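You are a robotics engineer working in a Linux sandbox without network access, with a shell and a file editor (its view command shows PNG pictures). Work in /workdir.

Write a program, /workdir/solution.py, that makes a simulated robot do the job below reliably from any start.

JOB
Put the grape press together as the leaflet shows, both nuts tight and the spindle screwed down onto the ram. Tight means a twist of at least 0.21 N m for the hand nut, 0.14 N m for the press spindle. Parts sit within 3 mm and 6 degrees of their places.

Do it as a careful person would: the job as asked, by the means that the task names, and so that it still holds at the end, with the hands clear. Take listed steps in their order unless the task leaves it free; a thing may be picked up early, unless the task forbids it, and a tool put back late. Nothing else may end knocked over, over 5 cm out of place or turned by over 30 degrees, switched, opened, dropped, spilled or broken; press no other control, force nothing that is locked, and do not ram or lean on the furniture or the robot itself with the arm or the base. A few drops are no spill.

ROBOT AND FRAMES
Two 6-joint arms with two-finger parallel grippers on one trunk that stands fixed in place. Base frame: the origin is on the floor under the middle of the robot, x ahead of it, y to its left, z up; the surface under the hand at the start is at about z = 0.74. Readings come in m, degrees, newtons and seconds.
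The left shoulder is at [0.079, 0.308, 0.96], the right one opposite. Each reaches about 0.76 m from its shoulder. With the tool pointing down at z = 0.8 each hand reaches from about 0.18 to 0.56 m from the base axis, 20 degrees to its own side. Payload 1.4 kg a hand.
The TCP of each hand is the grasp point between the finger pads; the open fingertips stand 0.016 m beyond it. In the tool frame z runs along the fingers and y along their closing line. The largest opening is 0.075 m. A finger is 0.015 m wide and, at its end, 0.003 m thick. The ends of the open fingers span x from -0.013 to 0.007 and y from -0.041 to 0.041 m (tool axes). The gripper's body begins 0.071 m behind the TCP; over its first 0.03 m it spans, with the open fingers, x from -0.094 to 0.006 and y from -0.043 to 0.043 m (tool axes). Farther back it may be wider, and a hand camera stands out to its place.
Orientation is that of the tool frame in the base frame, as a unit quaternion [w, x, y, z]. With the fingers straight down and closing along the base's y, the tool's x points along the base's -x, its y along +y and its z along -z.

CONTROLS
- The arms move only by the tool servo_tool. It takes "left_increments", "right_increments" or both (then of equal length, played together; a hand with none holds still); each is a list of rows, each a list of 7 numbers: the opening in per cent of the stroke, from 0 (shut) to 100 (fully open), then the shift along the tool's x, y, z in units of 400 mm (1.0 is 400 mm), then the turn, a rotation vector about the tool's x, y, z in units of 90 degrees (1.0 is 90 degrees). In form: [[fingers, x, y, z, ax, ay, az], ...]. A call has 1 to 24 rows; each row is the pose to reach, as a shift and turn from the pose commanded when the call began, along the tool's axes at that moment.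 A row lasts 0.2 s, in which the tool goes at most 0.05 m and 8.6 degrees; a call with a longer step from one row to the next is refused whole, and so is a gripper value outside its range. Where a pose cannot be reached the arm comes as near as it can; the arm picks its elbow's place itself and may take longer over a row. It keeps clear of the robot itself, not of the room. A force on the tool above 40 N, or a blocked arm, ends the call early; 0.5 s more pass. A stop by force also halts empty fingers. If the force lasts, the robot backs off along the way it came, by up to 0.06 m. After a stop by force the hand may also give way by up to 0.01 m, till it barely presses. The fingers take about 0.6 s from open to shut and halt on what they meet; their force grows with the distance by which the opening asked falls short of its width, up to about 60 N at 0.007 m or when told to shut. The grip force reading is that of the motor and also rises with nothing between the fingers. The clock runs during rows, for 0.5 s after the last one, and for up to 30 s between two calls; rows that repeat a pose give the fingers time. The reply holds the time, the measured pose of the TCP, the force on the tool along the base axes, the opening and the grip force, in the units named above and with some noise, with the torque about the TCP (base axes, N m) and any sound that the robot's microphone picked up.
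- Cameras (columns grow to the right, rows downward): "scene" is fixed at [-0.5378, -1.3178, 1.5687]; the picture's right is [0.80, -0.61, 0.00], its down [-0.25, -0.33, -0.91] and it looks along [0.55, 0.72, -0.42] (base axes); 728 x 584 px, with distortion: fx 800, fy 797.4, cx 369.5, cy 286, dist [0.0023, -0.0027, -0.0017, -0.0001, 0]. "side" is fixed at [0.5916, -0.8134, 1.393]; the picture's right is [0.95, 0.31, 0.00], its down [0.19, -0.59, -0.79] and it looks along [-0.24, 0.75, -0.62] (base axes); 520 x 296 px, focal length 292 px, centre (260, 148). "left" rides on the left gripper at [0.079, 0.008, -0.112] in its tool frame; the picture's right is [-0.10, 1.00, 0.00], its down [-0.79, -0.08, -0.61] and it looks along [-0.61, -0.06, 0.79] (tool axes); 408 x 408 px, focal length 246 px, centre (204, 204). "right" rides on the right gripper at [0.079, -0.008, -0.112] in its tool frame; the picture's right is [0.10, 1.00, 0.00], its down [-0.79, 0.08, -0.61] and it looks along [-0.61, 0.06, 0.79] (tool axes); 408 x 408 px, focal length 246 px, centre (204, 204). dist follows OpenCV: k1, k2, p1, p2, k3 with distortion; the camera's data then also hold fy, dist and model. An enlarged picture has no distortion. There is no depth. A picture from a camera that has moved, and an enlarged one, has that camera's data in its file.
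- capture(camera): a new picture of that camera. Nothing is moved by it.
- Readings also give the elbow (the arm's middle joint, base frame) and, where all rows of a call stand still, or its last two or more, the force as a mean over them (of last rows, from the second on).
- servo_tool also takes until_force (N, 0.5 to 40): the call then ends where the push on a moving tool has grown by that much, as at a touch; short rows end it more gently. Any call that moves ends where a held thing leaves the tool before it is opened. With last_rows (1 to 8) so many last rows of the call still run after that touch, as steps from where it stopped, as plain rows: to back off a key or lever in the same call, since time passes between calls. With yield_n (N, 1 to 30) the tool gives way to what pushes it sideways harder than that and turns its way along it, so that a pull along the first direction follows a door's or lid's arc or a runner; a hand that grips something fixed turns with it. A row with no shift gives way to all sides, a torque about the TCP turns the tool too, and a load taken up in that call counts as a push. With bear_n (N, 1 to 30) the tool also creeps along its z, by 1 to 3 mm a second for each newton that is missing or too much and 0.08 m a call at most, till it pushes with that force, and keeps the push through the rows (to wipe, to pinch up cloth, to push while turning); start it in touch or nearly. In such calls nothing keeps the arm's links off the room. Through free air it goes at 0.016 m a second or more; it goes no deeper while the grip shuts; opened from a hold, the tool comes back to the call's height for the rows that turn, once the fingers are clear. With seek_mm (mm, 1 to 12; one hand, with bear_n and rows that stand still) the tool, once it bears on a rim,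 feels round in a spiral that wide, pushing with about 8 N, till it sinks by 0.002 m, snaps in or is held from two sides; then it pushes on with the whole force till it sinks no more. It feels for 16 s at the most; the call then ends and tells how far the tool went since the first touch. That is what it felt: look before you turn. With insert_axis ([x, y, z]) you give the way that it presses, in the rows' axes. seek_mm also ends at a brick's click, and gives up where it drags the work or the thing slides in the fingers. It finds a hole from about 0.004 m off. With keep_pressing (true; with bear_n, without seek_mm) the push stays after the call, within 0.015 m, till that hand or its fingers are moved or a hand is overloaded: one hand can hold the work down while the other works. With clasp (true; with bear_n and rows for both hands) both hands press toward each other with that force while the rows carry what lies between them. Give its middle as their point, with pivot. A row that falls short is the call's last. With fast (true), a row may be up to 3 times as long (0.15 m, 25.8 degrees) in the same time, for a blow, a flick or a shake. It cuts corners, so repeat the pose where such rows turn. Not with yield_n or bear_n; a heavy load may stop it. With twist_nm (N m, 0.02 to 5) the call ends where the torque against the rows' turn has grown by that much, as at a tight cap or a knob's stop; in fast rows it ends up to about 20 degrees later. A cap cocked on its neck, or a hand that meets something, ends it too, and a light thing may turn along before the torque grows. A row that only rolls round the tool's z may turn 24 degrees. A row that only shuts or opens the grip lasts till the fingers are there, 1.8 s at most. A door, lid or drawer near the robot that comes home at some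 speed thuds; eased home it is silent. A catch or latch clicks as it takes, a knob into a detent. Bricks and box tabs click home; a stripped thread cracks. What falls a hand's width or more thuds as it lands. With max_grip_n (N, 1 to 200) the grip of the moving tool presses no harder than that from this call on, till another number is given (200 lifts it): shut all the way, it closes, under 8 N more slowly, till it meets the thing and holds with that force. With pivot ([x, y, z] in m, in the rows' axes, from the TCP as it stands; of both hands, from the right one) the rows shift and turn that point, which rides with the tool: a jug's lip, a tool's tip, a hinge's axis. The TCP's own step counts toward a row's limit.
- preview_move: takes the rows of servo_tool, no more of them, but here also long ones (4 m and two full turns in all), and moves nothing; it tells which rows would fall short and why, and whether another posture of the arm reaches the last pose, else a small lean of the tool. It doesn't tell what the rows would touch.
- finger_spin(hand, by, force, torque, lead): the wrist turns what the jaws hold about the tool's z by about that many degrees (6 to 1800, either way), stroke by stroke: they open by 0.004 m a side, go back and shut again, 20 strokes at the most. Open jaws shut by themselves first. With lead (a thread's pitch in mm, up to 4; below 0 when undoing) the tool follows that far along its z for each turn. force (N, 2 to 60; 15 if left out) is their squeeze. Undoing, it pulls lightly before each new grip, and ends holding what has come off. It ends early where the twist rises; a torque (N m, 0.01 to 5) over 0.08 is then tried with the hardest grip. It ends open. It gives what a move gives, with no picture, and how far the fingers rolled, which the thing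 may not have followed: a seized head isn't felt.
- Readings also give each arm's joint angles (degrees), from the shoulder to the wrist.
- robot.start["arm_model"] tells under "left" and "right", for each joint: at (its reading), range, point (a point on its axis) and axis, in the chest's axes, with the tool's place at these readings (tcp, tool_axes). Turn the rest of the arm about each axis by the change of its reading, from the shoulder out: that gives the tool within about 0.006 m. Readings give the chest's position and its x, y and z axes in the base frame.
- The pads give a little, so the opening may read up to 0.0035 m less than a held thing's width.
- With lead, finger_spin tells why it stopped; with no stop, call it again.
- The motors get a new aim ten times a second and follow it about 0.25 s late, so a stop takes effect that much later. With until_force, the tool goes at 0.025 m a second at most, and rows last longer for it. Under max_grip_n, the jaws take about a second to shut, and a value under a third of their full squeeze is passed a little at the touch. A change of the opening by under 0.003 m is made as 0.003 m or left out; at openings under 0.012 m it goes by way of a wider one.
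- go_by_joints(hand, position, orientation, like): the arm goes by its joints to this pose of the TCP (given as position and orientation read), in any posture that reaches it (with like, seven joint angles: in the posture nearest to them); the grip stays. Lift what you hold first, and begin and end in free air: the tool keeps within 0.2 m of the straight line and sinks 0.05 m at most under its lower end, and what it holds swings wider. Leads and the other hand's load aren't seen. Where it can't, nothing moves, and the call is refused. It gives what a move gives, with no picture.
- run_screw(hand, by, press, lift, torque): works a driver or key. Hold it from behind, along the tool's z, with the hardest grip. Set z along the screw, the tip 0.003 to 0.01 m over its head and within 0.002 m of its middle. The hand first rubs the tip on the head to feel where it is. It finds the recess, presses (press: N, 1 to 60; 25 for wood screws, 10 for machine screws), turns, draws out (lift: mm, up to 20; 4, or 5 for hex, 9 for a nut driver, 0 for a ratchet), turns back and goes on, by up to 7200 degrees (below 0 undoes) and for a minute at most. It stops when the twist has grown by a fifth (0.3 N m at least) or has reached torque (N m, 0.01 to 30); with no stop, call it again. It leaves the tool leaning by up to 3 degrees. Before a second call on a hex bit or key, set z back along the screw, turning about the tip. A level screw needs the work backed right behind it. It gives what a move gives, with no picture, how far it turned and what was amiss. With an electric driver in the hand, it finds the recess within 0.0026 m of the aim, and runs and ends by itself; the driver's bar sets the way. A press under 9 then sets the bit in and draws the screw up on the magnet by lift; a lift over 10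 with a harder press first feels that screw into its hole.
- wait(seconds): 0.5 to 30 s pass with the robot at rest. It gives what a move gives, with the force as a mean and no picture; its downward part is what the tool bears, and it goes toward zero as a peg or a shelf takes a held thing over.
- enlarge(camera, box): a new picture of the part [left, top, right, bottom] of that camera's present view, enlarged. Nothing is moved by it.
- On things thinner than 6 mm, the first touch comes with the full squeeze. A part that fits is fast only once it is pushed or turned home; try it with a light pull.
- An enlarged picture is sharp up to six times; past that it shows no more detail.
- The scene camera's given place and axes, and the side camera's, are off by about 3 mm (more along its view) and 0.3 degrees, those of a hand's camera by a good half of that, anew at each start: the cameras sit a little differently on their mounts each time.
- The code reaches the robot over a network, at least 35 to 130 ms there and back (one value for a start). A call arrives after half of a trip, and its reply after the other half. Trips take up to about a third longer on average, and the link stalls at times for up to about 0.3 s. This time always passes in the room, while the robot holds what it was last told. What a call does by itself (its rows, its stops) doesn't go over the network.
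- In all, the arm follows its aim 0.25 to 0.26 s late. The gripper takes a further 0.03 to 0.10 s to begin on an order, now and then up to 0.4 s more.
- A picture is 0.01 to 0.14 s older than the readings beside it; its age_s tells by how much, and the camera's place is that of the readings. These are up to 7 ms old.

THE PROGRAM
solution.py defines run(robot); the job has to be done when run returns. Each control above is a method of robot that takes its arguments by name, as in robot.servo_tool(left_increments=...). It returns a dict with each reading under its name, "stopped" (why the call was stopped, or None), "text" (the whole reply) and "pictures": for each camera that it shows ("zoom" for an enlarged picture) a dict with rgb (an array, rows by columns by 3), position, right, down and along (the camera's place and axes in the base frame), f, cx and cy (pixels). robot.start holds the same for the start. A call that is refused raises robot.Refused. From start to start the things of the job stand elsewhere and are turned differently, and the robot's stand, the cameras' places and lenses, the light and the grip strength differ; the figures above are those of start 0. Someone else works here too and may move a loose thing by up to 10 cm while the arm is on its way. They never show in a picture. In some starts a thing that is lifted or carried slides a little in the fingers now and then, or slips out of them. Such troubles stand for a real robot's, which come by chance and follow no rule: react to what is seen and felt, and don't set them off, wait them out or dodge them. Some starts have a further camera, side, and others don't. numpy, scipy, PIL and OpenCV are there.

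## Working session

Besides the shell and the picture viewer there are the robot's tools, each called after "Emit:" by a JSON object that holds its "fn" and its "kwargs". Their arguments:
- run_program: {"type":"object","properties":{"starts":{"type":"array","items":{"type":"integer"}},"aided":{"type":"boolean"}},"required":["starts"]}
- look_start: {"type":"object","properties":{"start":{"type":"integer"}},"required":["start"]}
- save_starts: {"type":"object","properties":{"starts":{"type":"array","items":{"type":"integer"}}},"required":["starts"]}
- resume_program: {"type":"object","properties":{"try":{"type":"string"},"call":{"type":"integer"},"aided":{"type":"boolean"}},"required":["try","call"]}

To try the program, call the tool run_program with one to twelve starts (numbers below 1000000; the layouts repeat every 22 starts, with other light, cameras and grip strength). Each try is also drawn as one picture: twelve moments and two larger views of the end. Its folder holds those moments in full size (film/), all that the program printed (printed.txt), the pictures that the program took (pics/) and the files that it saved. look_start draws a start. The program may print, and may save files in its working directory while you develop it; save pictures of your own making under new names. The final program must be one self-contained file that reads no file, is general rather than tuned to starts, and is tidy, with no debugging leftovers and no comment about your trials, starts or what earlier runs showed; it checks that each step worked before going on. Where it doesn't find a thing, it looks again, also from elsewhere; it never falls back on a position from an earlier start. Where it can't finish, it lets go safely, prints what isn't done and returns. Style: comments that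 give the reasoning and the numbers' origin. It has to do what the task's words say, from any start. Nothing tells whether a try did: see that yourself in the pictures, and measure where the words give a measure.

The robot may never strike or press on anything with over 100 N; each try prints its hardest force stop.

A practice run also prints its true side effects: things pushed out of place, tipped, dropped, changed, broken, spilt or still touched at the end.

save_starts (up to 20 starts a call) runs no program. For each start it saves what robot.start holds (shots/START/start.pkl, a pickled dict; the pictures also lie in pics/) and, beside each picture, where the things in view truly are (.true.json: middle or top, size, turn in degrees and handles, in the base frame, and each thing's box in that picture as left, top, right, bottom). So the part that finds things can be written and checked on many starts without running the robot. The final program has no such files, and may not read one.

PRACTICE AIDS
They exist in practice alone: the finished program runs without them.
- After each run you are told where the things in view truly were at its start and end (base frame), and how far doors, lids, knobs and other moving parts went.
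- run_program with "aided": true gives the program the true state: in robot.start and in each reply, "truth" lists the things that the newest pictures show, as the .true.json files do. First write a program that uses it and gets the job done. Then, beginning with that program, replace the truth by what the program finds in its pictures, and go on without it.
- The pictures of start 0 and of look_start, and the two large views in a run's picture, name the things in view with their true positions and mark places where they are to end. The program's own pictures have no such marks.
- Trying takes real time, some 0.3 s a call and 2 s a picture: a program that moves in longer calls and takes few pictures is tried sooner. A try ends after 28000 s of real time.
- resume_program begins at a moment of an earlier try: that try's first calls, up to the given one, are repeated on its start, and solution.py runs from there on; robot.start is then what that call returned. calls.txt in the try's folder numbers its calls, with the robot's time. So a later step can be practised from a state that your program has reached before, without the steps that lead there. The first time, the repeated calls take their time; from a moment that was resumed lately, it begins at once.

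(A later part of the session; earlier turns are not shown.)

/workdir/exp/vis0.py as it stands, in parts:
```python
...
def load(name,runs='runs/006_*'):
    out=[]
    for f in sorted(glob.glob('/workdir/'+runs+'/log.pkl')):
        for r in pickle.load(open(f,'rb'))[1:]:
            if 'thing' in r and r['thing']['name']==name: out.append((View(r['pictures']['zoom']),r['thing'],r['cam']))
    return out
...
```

```bash
cd /workdir && cat src/j_job.py exp/dbg.py; cat exp/t_plan.py; ls; ls runs | tail -5
```

```text
# ---------------------------------------------------------------------------
# The job
# ---------------------------------------------------------------------------
BAR_SEAT = FLOOR + TUBE_LENGTH
NUT_SEAT = BAR_SEAT + BAR_HEIGHT
RAM_TOP = FLOOR + DISH_FLOOR + RAM_HEIGHT


def leaflet_steps(pan):
    """The places on the pan, in the leaflet's order. Those of one step may be filled in any order."""
    def on_pan(kind, x, y, z, stops, guided=False, yaw=0):
        return Socket(pan, kind, placed(x * MM, y * MM, z * MM, yaw), stops, guided)

    sides = (-1, 1)
    return [
        [on_pan(DISH, 0, 0, FLOOR, [(0, 25), (0, 2)])],
        # A half comes down a little to the outside, clear of the other, and moves in just over the dish's rim.
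        [on_pan(HALF, 0, 0, FLOOR, [(10, 95), (10, 26), (0, 21), (0, 2)], yaw=yaw) for yaw in (0, math.pi)],
        [on_pan(STAPLE, 0, side * EYE_Y, FLOOR + EYE_TOP - LEG, [(0, 45), (0, LEG + 4)], True) for side in sides],
        [on_pan(RAM, 0, 0, FLOOR + DISH_FLOOR, [(0, 92), (0, 19), (0, 2)])],
        [on_pan(TUBE, side * ROD_X, 0, FLOOR, [(0, ROD_TOP - FLOOR + 4)], True) for side in sides],
        [on_pan(BAR, 0, 0, BAR_SEAT, [(0, ROD_TOP - BAR_SEAT + 4)], True)],
        [on_pan(NUT, side * ROD_X, 0, 155, [(0, ROD_TOP - 155 + 4)], True) for side in sides],
        [on_pan(SPINDLE, 0, 0, 130, [(0, NUT_SEAT - 130 + 4)], True)]]


class Job:
    def __init__(self, robot):
        self.world = World(robot)
        self.planner = Planner(self.world)
        self.workers = {hand: Worker(self.world, self.planner, hand) for hand in self.world.hands}
        self.pan = self.world.one(PAN)
        self.steps = leaflet_steps(self.pan)

    def worker(self, hand):
        """The hand's Worker, once the other arm is out of its way."""
        for other in self.workers.values():
            if other.hand is not hand:
                other.park()
        return self.workers[hand]

    def survey(self, wanted):
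        """Looks from one place after another until the wanted things are all found."""
        for lookouts in LOOKOUTS:
            for hand in sorted(self.workers, key=lambda hand: self.workers[hand].parked):
                for lookout in lookouts:
                    if all(thing.known for thing in wanted):
                        return
                    worker = self.worker(hand)
                    worker.arm.width = 10 * MM
                    worker.go_to(*lookout)
                    self.world.look(hand)
                    self.world.search(hand)

    def fill(self, goal):
        """Brings a part to its place on the press."""
        while True:
            loose = [thing for thing in self.world.all(goal.kind) if thing.known and thing.parent is not self.pan]
            loose = [thing for thing in loose if thing.held] or loose
            routes = []
            for thing in loose:
                try:
                    routes.append((*self.planner.route(thing, goal), thing))
                except Trouble:
                    continue
            hand, grip, place, _, thing = min(routes, key=lambda route: route[3])
            worker = self.worker(hand)
            if not thing.held:
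                worker.pick(thing, grip)
                continue
            worker.put(thing, place)
            if place is goal:
                return

    def do(self):
        for worker in self.workers.values():
            worker.park()
        self.survey(self.world.things)
        for step in self.steps:
            for goal in sorted(step, key=lambda goal: -apply(goal.pose, goal.kind.shape.middle)[0]):
                self.fill(goal)
        for worker in self.workers.values():
            worker.park()


def run(robot):
    Job(robot).do()


# ======== development hooks
import pickle,time,traceback,sys
np.set_printoptions(precision=1,suppress=True,linewidth=200)
_L=open('say.txt','w'); G={'pic':0,'call':0,'t':0,'truth':[]}
def say(*a): print('[%d]'%G['call'],*a,file=_L,flush=True)
def v6(s): return '(%s|%s)'%(' '.join('%.1f'%(x/MM) for x in s[:3]),' '.join('%.1f'%(x/DEG) for x in s[3:]))
NAMES={'press pan':PAN,'strainer dish':DISH,'basket half':HALF,'brass staple':STAPLE,'spacer tube':TUBE,'press ram':RAM,'crossbar':BAR,'hand nut':NUT,'press spindle':SPINDLE,'spacer holder':TUBE_STAND,'press parts holder':HOLDER,'press leaflet':LEAFLET}
CEN={PAN:(0,-14,85),HALF:(32,0,42.5),LEAFLET:(0,159,-19.5)}
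def centre(kind,pose): return apply(pose,np.array(CEN[kind])*MM if kind in CEN else kind.shape.middle)
class Spy:
    def __init__(s,r): s.r=r; s.start=r.start; s.log=[]; s.Refused=r.Refused
    def __getattr__(s,n):
        def f(**k):
            G['call']+=1
            try: r=getattr(s.r,n)(**k)
            except s.Refused as e: say('REFUSED',n,e); raise
            G['last']=r; G['t']=r.get('time_s',G['t'])
            if r.get('pictures') and 'truth' in r: t=r['truth']; G['truth']=t['things'] if isinstance(t,dict) else t
            if r.get('stopped'): say('STOP',r['stopped'])
            snd=[l for l in r.get('text','').splitlines() if 'sound' in l.lower() or 'heard' in l.lower()]
            if snd: say('SOUND',snd)
            s.log.append((n,k,{a:b for a,b in r.items() if a not in('pictures','truth')})); return r
        return f
def wrapm(cls,name,before=None,after=None):
    f=getattr(cls,name)
    def g(s,*a,**k):
        if before: before(s,*a,**k)
        r=f(s,*a,**k)
        if after: after(s,r,*a,**k)
        return r
    setattr(cls,name,g)
def tr(thing):
    c=[t for t in G['truth'] if NAMES.get(t['name']) is thing.kind]
    return min(c,key=lambda t:norm(centre(thing.kind,thing.pose)-t['centre'])) if c else None
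def flush_pic():
    if G.get('im') is not None and G.get('drawn'): cv2.imwrite('ov%04d.jpg'%G['imcall'],G['im'],[cv2.IMWRITE_JPEG_QUALITY,85])
    G['im']=None
def _pic(s,view,camera,points=None):
    flush_pic(); G['im']=cv2.resize(view.rgb.astype('u1')[...,::-1],None,fx=1.5,fy=1.5,interpolation=cv2.INTER_CUBIC); G['imcall']=G['call']; G['drawn']=0; G['zoom']=points is not None
wrapm(World,'picture',after=_pic)
def status(fit,im,k=1.5):
    v=fit.view; p,l,t,s,_=fit.shape.outline(inv(fit.pose)[:3,3]); ok=v.inside(v.project(apply(fit.pose,p)))
    if fit.hidden: ok&=~fit.hidden(l)
    if ok.sum()<2: return
    px,nr,_=trace(v,fit.pose,p[ok],t[ok],s[ok]); off,cl=v.edges_near(px,nr,2)
    for u,o,c in zip((px+.5)*k-.5,off,cl): cv2.circle(im,tuple((u*16).round().astype(int)),16,(0,255,0) if c>.25 and abs(o)<1.3 else (255,128,0) if c>.25 else (0,0,255),-1,cv2.LINE_AA,4)
def _fit(s,fit,view,camera,thing,*a,**k): G['fit']=fit
wrapm(World,'fit',after=_fit)
_track=World.track
def track(s,view,camera,thing):
    G['fit']=None; b=inv(camera.pose)@thing.pose; r=_track(s,view,camera,thing); f=G['fit']
    if f is not None and f.pixels>0:
        status(f,G['im']); G['drawn']=1
        if thing in G.get('watch',()) or r is False:
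            G.setdefault('notes',[]).append('%s%s %s %.2f/%.2f/%.2f d%.1f'%('z:' if G['zoom'] else '',thing.kind.name.split()[-1][:4],{True:'ok',False:'GONE',None:'no'}[r],f.share,f.support,f.colour,norm(apply(inv(camera.pose)@thing.pose,thing.shape.middle)-apply(b,thing.shape.middle))/MM))
    return r
World.track=track
_study=Worker.study
def study(s,thing,place=None,*a,**k):
    G['watch']=[thing]+([place.owner] if place and place.owner else []); G['notes']=[]
    try: return _study(s,thing,place,*a,**k)
    finally:
        o=''; t=tr(thing)
        if place:
            o='miss'+v6(place.miss(thing)); tp=place.owner and tr(place.owner)
            if t and tp:
                R=turn(-Z*tp['yaw']*DEG)[:3,:3]; e=place.owner.pose[:3,:3].T@(centre(thing.kind,thing.pose)-centre(place.owner.kind,place.owner.pose))-R@np.subtract(t['centre'],tp['centre']); o+=' err%s t%s'%(e/MM,t['tilt'])
        elif t: o='tilt%s'%t['tilt']
        say('  study',', '.join(G['notes']),o); G['watch']=[]; flush_pic()
Worker.study=study
def lean(T): return math.acos(-T[2,2])/DEG
wrapm(Worker,'pick',lambda s,t,g:say('PICK',s.arm.side,t.kind.name,'at',t.middle/MM,'cost %.1f'%g.cost,'t=%.0f'%G['t']),lambda s,r,t,g:say(' held',v6(step_to(g.square.pose,t.grip.pose)),'open %.1f'%(s.arm.opening/MM),'tilt %.0f'%lean(s.hand.pose)))
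wrapm(Worker,'put',lambda s,t,p:say('PUT',s.arm.side,t.kind.name,p.owner and p.owner.kind.name,p.pose[:3,3]/MM,'t=%.0f'%G['t']))
wrapm(Worker,'settle',lambda s,*a:G.update(c0=G['call'],e0=gap(s.hand.pose,a[0])),lambda s,r,T,*a:say('   settle',v6(G['e0']),G['call']-G['c0'],v6(gap(s.hand.pose,T))))
wrapm(Worker,'lower',None,lambda s,r,T,*a:say('   lower',r,v6(gap(T,s.hand.pose))))
wrapm(Worker,'travel',lambda s,q:G.update(c0=G['call']),lambda s,r,q:say('   travel',G['call']-G['c0'],v6(gap(s.arm.tool(q),s.hand.pose))))
def _conf(s,r,thing,camera,rivals):
    t=tr(thing); say('  confirm',thing.kind.name,r,'%.2f'%rivals[0][0].support,'%.2f'%G['fit'].support,thing.middle/MM,t and (centre(thing.kind,thing.pose)-t['centre'])/MM)
wrapm(World,'confirm',after=_conf)
wrapm(Job,'survey',None,lambda s,r,*a:say('SURVEY missing',[t.kind.name for t in s.world.things if not t.known]))
_ti=Trouble.__init__
def _tinit(s,*a):
    _ti(s,*a)
    if 'no hand gets' not in a[0]: say('TROUBLE',*a); print('T%d'%G['call'],*a)
Trouble.__init__=_tinit
_run=run
def run(robot):
    robot=Spy(robot); t0=time.time(); c0=time.process_time()
    try: _run(robot)
    except BaseException: say(traceback.format_exc()); print(traceback.format_exc()[-500:])
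    finally:
        flush_pic(); pickle.dump(robot.log,open('log.pkl','wb')); print('calls',G['call'],'real %.0f cpu %.0f sim %.0f'%(time.time()-t0,time.process_time()-c0,G['t']))
exec(open('/workdir/exp/t_det.py').read().split('class Fake')[0])
def truth(s):
    T={}
    for k in (s,s+22):
        for f in glob.glob(f'/workdir/shots/{k}/pics/*.true.json'):
            for x in json.load(open(f))['things']:
                if not any(t['name']==x['name'] and norm(np.subtract(t['centre'],x['centre']))<.02 for t in T.values()): T[len(T)]=x
    return list(T.values())
def pose_of(t):
    kind=NAMES[t['name']]; c=np.array(CEN[kind])*MM if kind in CEN else kind.shape.middle
    rest=min(kind.rests,key=lambda r:abs(math.acos(np.clip(r[2,2],-1,1))/DEG-t['tilt']))
    P=turn(Z*t['yaw']*DEG)@rest
    d=np.array(t['centre'])-apply(P,c); d[2]=TABLE
    return shift(*d)@P
class R: pass
def world_of(s):
    r=R(); r.start=pickle.load(open(f'/workdir/shots/{s}/start.pkl','rb')); w=World(r)
    park=np.array([50,-14.46,107.1,77.36,0,0])*DEG
    for h in w.hands: h.arm.q=park*[h.arm.sign,1,1,1,1,1]
    T=sorted(truth(s),key=lambda t:KINDS.index(NAMES[t['name']]))
    for t in T:
        kind=NAMES[t['name']]; th=next(x for x in w.all(kind) if not x.known); P=pose_of(t); so=None
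        if 45<t['tilt']<120:
            V=[(View.of(p),camera_pose(p)) for k in (s,s+22) for c,p in pickle.load(open(f'/workdir/shots/{k}/start.pkl','rb'))['pictures'].items() if c in('side','scene')]
            def sc(Q): return sum((lambda e,c:(e+c).max())(*scan(v,kind.shape,inv(C)@Q,3)) for v,C in V)
            P=max((pose_of(dict(t,yaw=y)) for y in range(0,360,6)),key=sc)
        if kind is TUBE:
            P[2,3]=TABLE+.016
            if w.one(TUBE_STAND).known: so=min(w.racks[:2],key=lambda r:norm(r.pose[:3,3]-P[:3,3]))
        w.suppose(th,P,so); th.known=True
    if not w.one(LEAFLET).known:
        p=w.one(PAN).pose[:3,3]; H=w.one(HOLDER)
    return w
if __name__=='__main__':
  for s in map(int,sys.argv[1:]):
    w=world_of(s); pl=Planner(w); out=[]; t0=time.time(); pan=w.one(PAN)
    for step in leaflet_steps(pan):
        for goal in step:
            th=next(t for t in w.all(goal.kind) if t.parent is not pan); o=''
            if not th.known: out.append('?'); continue
            try:
                for leg in range(4):
                    hand,g,place,c=pl.route(th,goal); lean=math.atan2(-(inv(placed(0,0,0,0))@g.pose)[:3,0]@Z,-g.pose[2,2])/DEG
                    o+='%s%d%s'%(hand.arm.side[0],round(lean),'/%.1f'%c if not leg else '')+(' ' if place is goal else 'r>' if place.owner else '>')
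                    w.suppose(th,place.pose,place if place.owner else None)
                    if place is goal: break
            except Trouble as e: o+='FAIL '; w.suppose(th,goal.pose,goal)
            out.append(goal.kind.name.split()[-1][:3].upper()+':'+o)
    print(s,'%.0fs'%(time.time()-t0),''.join(out),flush=True)
build.sh
exp
mine
mont.py
pics
runs
shots
solution.py
src
start0
016_start3
016_start6
016_start9
017_start0
018_start0
```

```bash
cd /workdir && cut -c1-200 runs/017_start0/say.txt | tail -90; ls runs/017_start0 | head -20; ls mine | tail -30
```

```text
[101]    lower True (-0.6 -0.9 -0.4|-0.2 -0.3 0.1)
[106]   study pan ok 0.64/0.89/0.82 d0.7, dish ok 0.97/1.00/0.90 d0.8, z:dish ok 0.97/1.00/0.90 d0.1, z:pan ok 0.19/0.91/0.96 d0.1, z:dish ok 0.97/1.00/0.90 d0.0 miss(0.4 0.8 0.1|0.2 -0.3 -0.0) err[ 0
[106] PICK left basket half at [600.8 285.6 782.4] cost 0.8 t=148
[108]    travel 2 (2.5 -1.1 3.0|-0.0 -0.6 -0.4)
[110]   study half ok 0.83/0.90/0.82 d0.9, z:half ok 0.83/0.83/0.83 d0.5 tilt0
[115]    settle (-0.4 -1.4 -3.4|-0.3 0.5 0.0) 4 (-0.8 0.1 -0.8|-0.3 0.1 0.2)
[117]   study half ok 0.92/0.92/0.76 d0.7, z:half ok 0.92/0.88/0.79 d0.2 tilt0
[122]    settle (2.6 0.3 1.8|-0.0 -0.5 -0.3) 4 (0.5 -0.5 0.2|-0.2 -0.1 -0.1)
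[127]   study half ok 0.84/0.91/0.79 d2.2, z:half ok 0.85/0.84/0.80 d0.2 tilt3
[127]  held (1.9 -1.8 0.6|-2.6 0.0 -0.8) open 8.6 tilt 47
[127] PUT left basket half pan [479.   53.7 752.2] t=171
[129]    travel 2 (-8.0 2.8 -7.5|0.3 1.9 -0.2)
[131]   study pan ok 0.20/0.95/0.86 d1.7, half ok 0.85/0.88/0.80 d0.1, z:half ok 0.85/0.85/0.86 d0.1, z:pan ok 0.20/0.96/0.88 d0.4 miss(12.8 13.4 86.2|1.8 -0.7 -0.6) err[1.1 0.3 0. ] t2
[134]    settle (7.0 -4.2 9.2|-0.8 -2.0 0.2) 2 (0.4 0.2 1.0|0.1 -0.1 -0.1)
[136]   study pan ok 0.18/0.94/0.85 d1.1, half ok 0.85/0.91/0.81 d0.0, z:half ok 0.85/0.85/0.87 d0.0, z:pan ok 0.18/0.96/0.89 d0.5 miss(8.3 2.3 93.1|0.1 0.1 -0.2) err[ 0.9 -0.5 -0.5] t0
[138]    settle (2.0 1.4 1.9|0.0 -0.1 0.2) 2 (0.5 0.3 0.0|0.0 -0.1 0.1)
[140]   study pan ok 0.17/0.96/0.91 d0.4, half ok 0.85/0.91/0.80 d0.0, z:half ok 0.85/0.82/0.84 d0.1, z:pan ok 0.17/0.98/0.87 d0.3 miss(8.4 1.9 94.5|0.0 -0.0 -0.3) err[ 0.8 -0.2 -0. ] t0
[141]    settle (1.7 1.4 0.5|-0.0 -0.0 0.3) 1 (0.1 0.6 0.7|0.1 -0.2 -0.1)
[143]   study pan ok 0.17/0.95/0.90 d0.9, half ok 0.85/0.90/0.81 d0.0, z:half ok 0.85/0.85/0.86 d0.1, z:pan ok 0.16/0.98/0.88 d0.3 miss(8.0 1.1 95.0|-0.0 0.2 -0.1) err[ 1.2 -0.5 -0.6] t0
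[145]    settle (1.1 1.7 0.1|0.2 0.0 0.1) 2 (-0.2 -1.0 0.6|-0.1 0.1 0.1)
[147]   study pan ok 0.17/0.93/0.89 d0.7, half ok 0.85/0.90/0.79 d0.0, z:half ok 0.85/0.86/0.86 d0.1, z:pan ok 0.17/0.97/0.88 d0.3 miss(10.5 1.3 93.2|-0.0 -0.2 -0.3) err[ 1.1 -0.5 -0.2] t0
[148]    settle (-0.6 0.2 -0.8|-0.2 -0.4 -0.2) 0 (-0.6 0.2 -0.8|-0.2 -0.4 -0.2)
[150]   study pan ok 0.19/0.95/0.95 d0.1, half ok 0.85/0.89/0.84 d0.1, z:half ok 0.85/0.86/0.85 d0.1, z:pan ok 0.14/0.92/0.94 d0.1 miss(10.4 -0.1 26.2|0.3 -0.2 0.0) err[ 1.3 -1.  -1.1] t0
[153]    settle (-2.4 1.0 1.1|0.1 -0.1 -0.5) 2 (0.4 -0.4 -0.7|-0.0 0.1 -0.1)
[155]   study pan ok 0.23/0.94/0.82 d1.3, half ok 0.85/0.88/0.81 d0.1, z:half ok 0.85/0.85/0.85 d0.0, z:pan ok 0.14/0.95/0.84 d0.3 miss(2.7 0.3 20.5|-0.1 -0.2 0.1) err[ 1.8 -0.3 -0.8] t0
[156]    settle (0.4 -2.4 0.3|-0.2 0.1 -0.1) 1 (0.3 -0.6 0.5|-0.0 -0.1 -0.1)
[158]   study pan ok 0.23/0.93/0.95 d0.2, half ok 0.84/0.86/0.80 d0.1, z:half ok 0.85/0.85/0.85 d0.0, z:pan ok 0.15/0.93/0.94 d0.4 miss(0.3 1.2 20.4|-0.1 -0.1 -0.1) err[ 1.  -0.4 -1.1] t0
[161]    settle (0.3 -2.0 0.3|0.1 0.1 -0.2) 2 (-0.2 -0.1 -0.2|-0.1 0.1 0.1)
[163]   study pan ok 0.26/0.90/0.93 d0.4, half ok 0.79/0.88/0.80 d0.0, z:half ok 0.79/0.84/0.81 d0.0, z:pan ok 0.15/0.92/0.92 d0.2 miss(-0.2 0.5 1.5|-0.1 0.0 -0.1) err[ 0.4  0.3 -1. ] t0
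[164]    lower True (0.9 -0.2 0.3|-0.3 -0.2 0.1)
[169]   study pan ok 0.29/0.90/0.98 d0.6, half ok 0.86/0.91/0.78 d1.6, z:half ok 0.86/0.85/0.81 d0.5, z:pan ok 0.14/0.96/0.96 d0.0, z:half ok 0.86/0.86/0.81 d0.2 miss(-1.9 -1.0 -0.3|0.1 -0.2 1.3) err[
[170] PICK left basket half at [516.5 394.3 782.3] cost 1.1 t=205
[172]    travel 2 (3.5 2.6 1.6|0.9 -0.9 0.3)
[174]   study half ok 0.93/0.92/0.81 d2.6, z:half ok 0.93/0.88/0.80 d0.1 tilt0
[178]    settle (-4.8 -3.0 -4.5|-0.9 1.0 -0.2) 3 (-0.4 0.2 -0.6|0.1 -0.1 0.0)
[180]   study half ok 0.96/0.90/0.77 d1.7, z:half ok 0.96/0.91/0.79 d0.4 tilt0
[183]    settle (1.2 -0.4 0.2|0.1 -0.3 0.0) 2 (-0.9 0.2 -0.1|-0.1 0.1 0.0)
[188]   study half ok 0.88/0.92/0.80 d2.3, z:half ok 0.88/0.90/0.79 d0.1 tilt3
[188]  held (1.2 1.5 -0.5|0.1 -0.1 0.2) open 7.8 tilt 38
[188] PUT left basket half pan [479.6  53.5 752.3] t=224
[190]    travel 2 (-5.3 3.6 -9.1|0.8 1.8 0.0)
[192]   study pan ok 0.15/0.95/0.75 d3.4, half ok 0.88/0.91/0.80 d0.0, z:half ok 0.88/0.89/0.81 d0.0, z:pan ok 0.13/1.00/0.81 d0.1 miss(2.7 -12.8 89.5|-2.1 1.1 -0.1) err[-0.4  0.6 -0.7] t2
[199]    settle (6.6 -3.3 8.6|-1.2 -1.8 -0.0) 6 (0.1 0.1 -0.6|-0.1 0.1 0.1)
[201]   study pan ok 0.15/0.98/0.76 d0.5, half ok 0.88/0.93/0.80 d0.0, z:half ok 0.88/0.87/0.81 d0.0, z:pan ok 0.15/0.99/0.77 d0.1 miss(9.9 -1.3 95.1|0.0 0.1 -0.3) err[-1.  -0.3 -0.5] t0
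[202]    settle (-0.5 0.4 0.1|-0.1 -0.1 0.0) 0 (-0.5 0.4 0.1|-0.1 -0.1 0.0)
[204]   study pan ok 0.15/0.96/0.90 d0.4, half ok 0.85/0.90/0.68 d0.0, z:half ok 0.85/0.84/0.73 d0.0, z:pan ok 0.11/0.96/0.94 d0.0 miss(10.3 -0.6 26.1|-0.0 0.1 -0.3) err[-0.6  0.5 -0.5] t0
[208]    settle (0.5 2.6 -0.1|-0.3 -0.2 0.3) 3 (0.1 0.3 0.1|0.2 0.1 0.1)
[210]   study pan ok 0.11/0.96/0.94 d0.6, half ok 0.72/0.92/0.71 d0.1, z:half ok 0.72/0.82/0.76 d0.0, z:pan ok 0.08/0.96/0.97 d0.1 miss(1.0 -1.4 19.5|-0.0 -0.3 -0.3) err[-0.2 -0.4 -0.8] t0
[212]    settle (1.6 0.3 1.3|0.3 -0.1 0.3) 2 (-0.1 -0.2 0.2|-0.1 0.1 0.0)
[214]   study pan ok 0.12/0.96/0.94 d0.3, half ok 0.72/0.89/0.69 d0.0, z:half ok 0.72/0.86/0.73 d0.1, z:pan ok 0.08/0.94/0.95 d0.0 miss(-0.1 -0.5 20.3|0.1 -0.0 -0.2) err[-1.1  0.4 -1.1] t0
[221]    settle (-2.9 2.1 -14.0|0.8 0.9 -0.2) 6 (-4.5 8.1 -7.3|1.8 1.1 0.5)
[223]   study pan ok 0.10/0.88/0.96 d1.9, half ok 0.68/0.91/0.75 d0.1, z:half ok 0.69/0.84/0.78 d0.1, z:pan ok 0.07/0.94/0.92 d0.7 miss(10.0 6.3 11.2|1.2 -2.0 -1.1) err[-1.9 -0.9 -1.3] t2
[230]    settle (-4.4 7.6 -10.0|1.9 1.1 0.4) 6 (-4.4 6.5 -8.3|1.7 1.2 0.3)
[232]   study pan ok 0.11/0.92/0.92 d1.1, half ok 0.68/0.88/0.74 d0.1, z:half ok 0.69/0.83/0.78 d0.1, z:pan ok 0.07/0.90/0.93 d0.2 miss(8.8 6.7 11.4|1.3 -1.9 -0.3) err[-2.  -1.1 -1.1] t2
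[239]    settle (-4.8 7.1 -9.7|1.8 1.3 0.3) 6 (-4.7 5.6 -7.9|1.3 1.2 0.3)
[241]   study pan ok 0.11/0.79/0.91 d0.7, half ok 0.68/0.88/0.77 d0.1, z:half ok 0.69/0.85/0.75 d0.1, z:pan ok 0.08/0.84/0.91 d0.4 miss(7.9 7.1 11.5|1.4 -1.7 -0.4) err[-1.5 -2.8 -1.1] t2
[248]    settle (-5.3 6.0 -9.7|1.6 1.5 0.2) 6 (-4.9 5.4 -8.8|1.4 1.5 0.1)
[250]   study pan ok 0.12/0.88/0.95 d1.2, half ok 0.68/0.90/0.71 d0.1, z:half ok 0.72/0.84/0.77 d0.1, z:pan ok 0.08/0.93/0.97 d0.5 miss(7.3 8.1 11.7|1.6 -1.7 -0.2) err[-2.1 -1.8 -0.9] t3
[251]    lower False (4.0 -4.4 6.0|-1.4 -1.1 -0.1)
[259]    settle (-5.2 5.3 -8.2|1.1 1.2 -0.0) 6 (-4.0 3.6 -3.8|0.9 0.9 -0.0)
[261] TROUBLE the pan isn't seen where it should be
[261]   study pan no 0.13/0.36/0.74 d0.0, half ok 0.68/0.90/0.82 d0.2, z:half ok 0.69/0.82/0.82 d0.1, z:pan no 0.07/0.41/0.81 d0.0 miss(4.8 4.7 5.9|0.8 -1.2 0.1) err[-4.2 -5.5 -6. ] t3
[261] Traceback (most recent call last):
  File "solution.py", line 2106, in run
    try: _run(robot)
         ~~~~^^^^^^^
  File "solution.py", line 2015, in run
    Job(robot).do()
    ~~~~~~~~~~~~~^^
  File "solution.py", line 2009, in do
    self.fill(goal)
    ~~~~~~~~~^^^^^^
  File "solution.py", line 1999, in fill
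    worker.put(thing, place)
    ~~~~~~~~~~^^^^^^^^^^^^^^
  File "solution.py", line 2045, in g
    r=f(s,*a,**k)
  File "solution.py", line 1904, in put
    line_up(last + miss * MM, 0.8 * MM if place.owner else 3 * MM)
    ~~~~~~~^^^^^^^^^^^^^^^^^^^^^^^^^^^^^^^^^^^^^^^^^^^^^^^^^^^^^^^
  File "solution.py", line 1893, in line_up
    self.study(thing, place)
    ~~~~~~~~~~^^^^^^^^^^^^^^
  File "solution.py", line 2078, in study
    try: return _study(s,thing,place,*a,**k)
                ~~~~~~^^^^^^^^^^^^^^^^^^^^^^
  File "solution.py", line 1825, in study
    raise Trouble(f"the {(place.owner if thing in seen else thing).kind.name} isn't seen where it should be")
<run_path>.Trouble: the pan isn't seen where it should be

calls.txt
film
film.png
log.pkl
ov0018.jpg
ov0024.jpg
ov0028.jpg
ov0032.jpg
ov0037.jpg
ov0043.jpg
ov0048.jpg
ov0051.jpg
ov0055.jpg
ov0061.jpg
ov0062.jpg
ov0066.jpg
ov0067.jpg
ov0072.jpg
ov0073.jpg
ov0077.jpg
det0.png
det15.png
det2.png
det3.png
det6.png
det9.png
m.png
m_scene.png
```

View /workdir/start0/pics/000_scene.png

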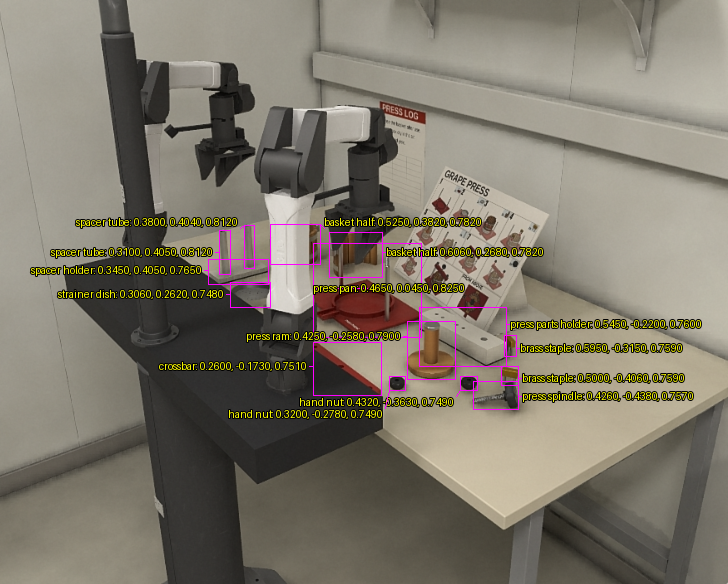

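```bash
cd /workdir && cat exp/an3.py; cat exp/load.py; python3 - <<'E'
import pickle,numpy as np
np.set_printoptions(precision=1,suppress=True,linewidth=200)
L=pickle.load(open('runs/017_start0/log.pkl','rb'))
for i in list(range(98,107))+list(range(160,170)):
    n,k,r=L[i-1]
    if 'left_position' in r: print(i,n,len(k.get('left_increments',[])),np.array(r['left_position'])*1000,np.array(r['left_joint angles']),r['left_ft_force'],r['left_opening'])
print(L[100][2]['text'])
E
```

```text
exec(open('/workdir/exp/load.py').read())
L=pickle.load(open(sys.argv[1]+'/log.pkl','rb')); a,b=map(int,sys.argv[2:4]); side=sys.argv[4]; c=Chain(side,[0,0,.96]); q0=None; cmd=None
for i,(n,k,r) in enumerate(L,1):
    if side+'_position' not in r: continue
    q=c.joints(read_pose(r,side))
    if n=='go_by_joints' and k['hand']==side: cmd=read_pose({side+'_position':k['position'],side+'_orientation':k['orientation']},side)
    elif n=='servo_tool' and side+'_increments' in k and cmd is not None:
        row=np.array(k[side+'_increments'][-1]); cmd=cmd@shift(*row[1:4]*.4)@turn(row[4:]*90*DEG)
        if r['stopped']: cmd=read_pose(r,side)
    if a<=i<=b and cmd is not None: print(i,n[:2],'dq',' '.join('%5.2f'%x for x in (q-q0)/DEG),' ahead',' '.join('%5.2f'%x for x in (c.joints(cmd)-q)/DEG),'F',r[side+'_ft_force'])
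    q0=q
import glob,pickle,sys,time,json
exec(''.join(open(f).read() for f in sorted(glob.glob('/workdir/src/*.py'))))
np.set_printoptions(precision=2,suppress=True,linewidth=170)
def draw(view,shape,pose,hidden=None,im=None,col=(0,255,0),k=1):
    if im is None: im=cv2.resize(view.rgb.astype('u1')[...,::-1],None,fx=k,fy=k,interpolation=cv2.INTER_CUBIC)
    p,l,t,s,_=shape.outline(inv(pose)[:3,3])
    if hidden: p=p[~hidden(apply(pose,l))]
    for u in (view.project(apply(pose,p))+.5)*k-.5:
        if abs(u).max()<5000: cv2.circle(im,tuple((u*16).round().astype(int)),13,col,-1,cv2.LINE_AA,4)
    return im
def sheet(ims,name='/workdir/mine/m.png',cols=3,size=600):
    ims=[cv2.resize(i,None,fx=size/i.shape[1],fy=size/i.shape[1],interpolation=cv2.INTER_AREA) for i in ims]; H=max(i.shape[0] for i in ims)
    ims=[cv2.copyMakeBorder(i,0,H-i.shape[0],0,size-i.shape[1],0) for i in ims]
    while len(ims)%cols: ims.append(ims[0]*0)
    cv2.imwrite(name,np.vstack([np.hstack(ims[i:i+cols]) for i in range(0,len(ims),cols)]))
def picture(f):
    p=json.load(open(f+'.json')); p['rgb']=cv2.imread(f+'.png')[...,::-1]; return p
def tune(build,free,views,poses,doubt=None,psig=2,rounds=4,hid=None):
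    """fits builder keywords"""
    par=dict(zip(build.__code__.co_varnames,build.__defaults__)); p0=dict(par); poses=list(poses); G=list(poses); doubt=spread(3,3) if doubt is None else doubt
    for it in range(rounds):
        sh=build(**par); n=len(free); H=np.eye(n)/psig**2; g=np.array([p0[k]-par[k] for k in free])/psig**2; sup=[]
        alts=[build(**{**par,k:par[k]+.01}) for k in free]
        for j,v in enumerate(views):
            h=hid[j] if hid else None
            F=Fit(v,sh,G[j],doubt,h,start=poses[j]) if it==0 else FF[j]
            if it==0 and j==0: FF=[]
            if it==0: FF.append(F)
            F.shape=sh; F.refine(v,(4,3,3)); poses[j]=P=F.pose; sup.append(F.support); eye=inv(P)[:3,3]
            pts,l,t,s,_=sh.outline(eye); ok=v.inside(v.project(apply(P,pts)))
            if h: ok&=~h(apply(P,l))
            pts,t,s=pts[ok],t[ok],s[ok]; px,nr,dr=trace(v,P,pts,t,s); off,cl=v.edges_near(px,nr,5 if it<rounds-2 else 3); w=np.minimum(dr/8,1)*cl/(1+(off/2)**2)
            Js=[]
            for a in alts:
                q=a.outline(eye)[0]; i=lengths(pts[:,None]-q).argmin(1); d=q[i]-pts; d[lengths(d)>5e-5]=0; Js.append(((v.project(apply(P,pts+d))-px)*nr).sum(1)/.01)
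            Js=np.array(Js).T; Jp=np.array([((v.project(apply(moved(P,e*1e-6),pts))-px)*nr).sum(1)/1e-6 for e in np.eye(6)]).T
            A=np.linalg.inv(Jp.T@(Jp*w[:,None])+F.prior); B=Js.T@(Jp*w[:,None])
            H+=Js.T@(Js*w[:,None])-B@A@B.T; g+=Js.T@(w*off)-B@A@(Jp.T@(w*off)+F.prior@step_to(P,G[j]))
        x=np.linalg.solve(H,g)
        for k,d in zip(free,x): par[k]+=d
    sd=np.sqrt(np.diag(np.linalg.inv(H))); print(' '.join(f'{k}={par[k]:.2f}({s:.2f})' for k,s in zip(free,sd)),'support',np.array(sup))
    return build(**par),poses
def survey(s):
    st,o=pickle.load(open(glob.glob(f'/workdir/runs/*_start{s}/survey.pkl')[0],'rb')); T={}
    for v in o:
        t=v['truth']; t=t['things'] if isinstance(t,dict) else t
        for x in t: T[(x['name'],tuple(x['centre']))]=x
        v['pic']=dict(v['pic'],rgb=cv2.imdecode(v['pic']['rgb'],1)); p=v['pic']
        v['big']=dict(p,rgb=cv2.imdecode(v['big'],1),f=p['f']*3,cx=p['cx']*3,cy=p['cy']*3)
    for f in glob.glob(f'/workdir/shots/{s}/pics/*.true.json'):
        for x in json.load(open(f))['things']: T[(x['name'],tuple(x['centre']))]=x
    return st,o,list(T.values())
def crop(p,P,w):
    v=View.of(p); u=v.project(apply(inv(camera_pose(p)),P)); x,y=np.clip((u-w).astype(int),0,None)
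    return View(v.rgb[y:y+2*w,x:x+2*w],v.focal,v.centre-[x,y])
def status(fit,k=1):
    v=fit.view; im=cv2.resize(v.rgb.astype('u1')[...,::-1],None,fx=k,fy=k,interpolation=cv2.INTER_CUBIC)
    p,l,t,s,_=fit.shape.outline(inv(fit.pose)[:3,3]); ok=v.inside(v.project(apply(fit.pose,p)))
    if fit.hidden: ok&=~fit.hidden(l)
    if ok.sum()<2: return im
    px,nr,_=trace(v,fit.pose,p[ok],t[ok],s[ok]); off,cl=v.edges_near(px,nr,2)
    for u,o,c in zip((px+.5)*k-.5,off,cl): cv2.circle(im,tuple((u*16).round().astype(int)),20,(0,255,0) if c>.25 and abs(o)<1.3 else (255,128,0) if c>.25 else (0,0,255),-1,cv2.LINE_AA,4)
    cv2.putText(im,'sh%.2f su%.2f c%.2f g%.3f'%(fit.share,fit.support,fit.colour,v.grain),(3,14),0,.5,(0,255,255),1); return im
98 go_by_joints 0 [447.7  79.3 779.8] [  35.5   45.3    0.    88.6   44.4   90.9 -104.3] [0.8, -0.6, -2.4] 0.0031
101 servo_tool 5 [447.2  79.  776.7] [  35.6   45.5    0.    89.2   43.4   90.9 -104. ] [0.9, 0.0, 0.3] 0.0031
102 servo_tool 1 [447.2  78.3 777.4] [  35.7   45.4    0.    89.2   43.4   91.  -104. ] [0.9, -0.6, -0.2] 0.0031
103 servo_tool 1 [448.4  77.9 777.7] [  35.6   45.2    0.    89.4   42.9   90.9 -104.1] [1.6, -2.8, 0.5] 0.0151
104 servo_tool 8 [451.2  76.  816.3] [  35.6   40.8    0.    87.6   47.8   91.  -104.2] [0.3, 1.6, -0.8] 0.0151
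160 go_by_joints 0 [457.8  94.1 835.2] [ 38.3  28.    0.  114.7   2.5 130.5  44. ] [-0.6, 0.7, -1.4] 0.0086
161 go_by_joints 0 [458.9  93.4 836.6] [ 38.3  28.1   0.  114.4   2.5 130.5  43.8] [0.4, 0.6, -0.9] 0.0086
164 servo_tool 4 [459.3  92.7 835. ] [ 38.3  28.3   0.  114.6   1.8 130.6  44. ] [-0.2, 1.0, 3.3] 0.0086
165 servo_tool 1 [459.5  92.7 835.4] [ 38.3  28.3   0.  114.6   1.9 130.6  44. ] [-0.9, 0.4, -1.0] 0.0086
166 servo_tool 1 [461.5  91.2 836.9] [ 38.3  28.3   0.  114.6   1.1 130.7  44. ] [0.0, 0.9, 0.6] 0.0205
167 servo_tool 7 [440.1  79.1 866.7] [ 42.   22.5   0.  115.6   6.8 133.2  48.1] [1.4, -1.3, -0.7] 0.0205
time_s: 144.3
left_position: [0.4472, 0.079, 0.7767]
left_orientation: [0.01, 0.938, 0.345, 0.017]
left_ft_force: [0.9, 0.0, 0.3]
left_ft_torque: [0.06, 0.06, 0.0]
left_opening: 0.0031
left_grasp_force: 60.3
left_joint angles: [35.6, 45.5, 0.0, 89.2, 43.4, 90.9, -104.0]
left_elbow: [0.2291, 0.1791, 1.1449]
right_position: [0.1377, -0.4641, 1.0285]
right_orientation: [0.051, 0.507, 0.859, -0.035]
right_ft_force: [0.5, 0.0, 1.0]
right_ft_torque: [0.0, 0.01, -0.02]
right_opening: 0.0096
right_grasp_force: 0.1
right_joint angles: [-63.9, -15.4, 0.0, 105.9, 82.4, 90.2, -2.8]
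right_elbow: [0.0379, -0.2551, 1.215]
left joints allow a turn about the tool's z of: [10.0, -230.0]
chest position: [0.0, -0.0, 0.96]
chest axes: [[1.0, 0.0, 0.0], [0.0, 1.0, 0.0], [0.0, 0.0, 1.0]]
```

```bash
cd /workdir && python3 exp/an3.py 018_start0 1 60 left 2>&1 | head -64
```

```text
Traceback (most recent call last):
  File "/workdir/exp/an3.py", line 2, in <module>
    L=pickle.load(open(sys.argv[1]+'/log.pkl','rb')); a,b=map(int,sys.argv[2:4]); side=sys.argv[4]; c=Chain(side,[0,0,.96]); q0=None; cmd=None
                  ~~~~^^^^^^^^^^^^^^^^^^^^^^^^^^^^^
FileNotFoundError: [Errno 2] No such file or directory: '018_start0/log.pkl'
```

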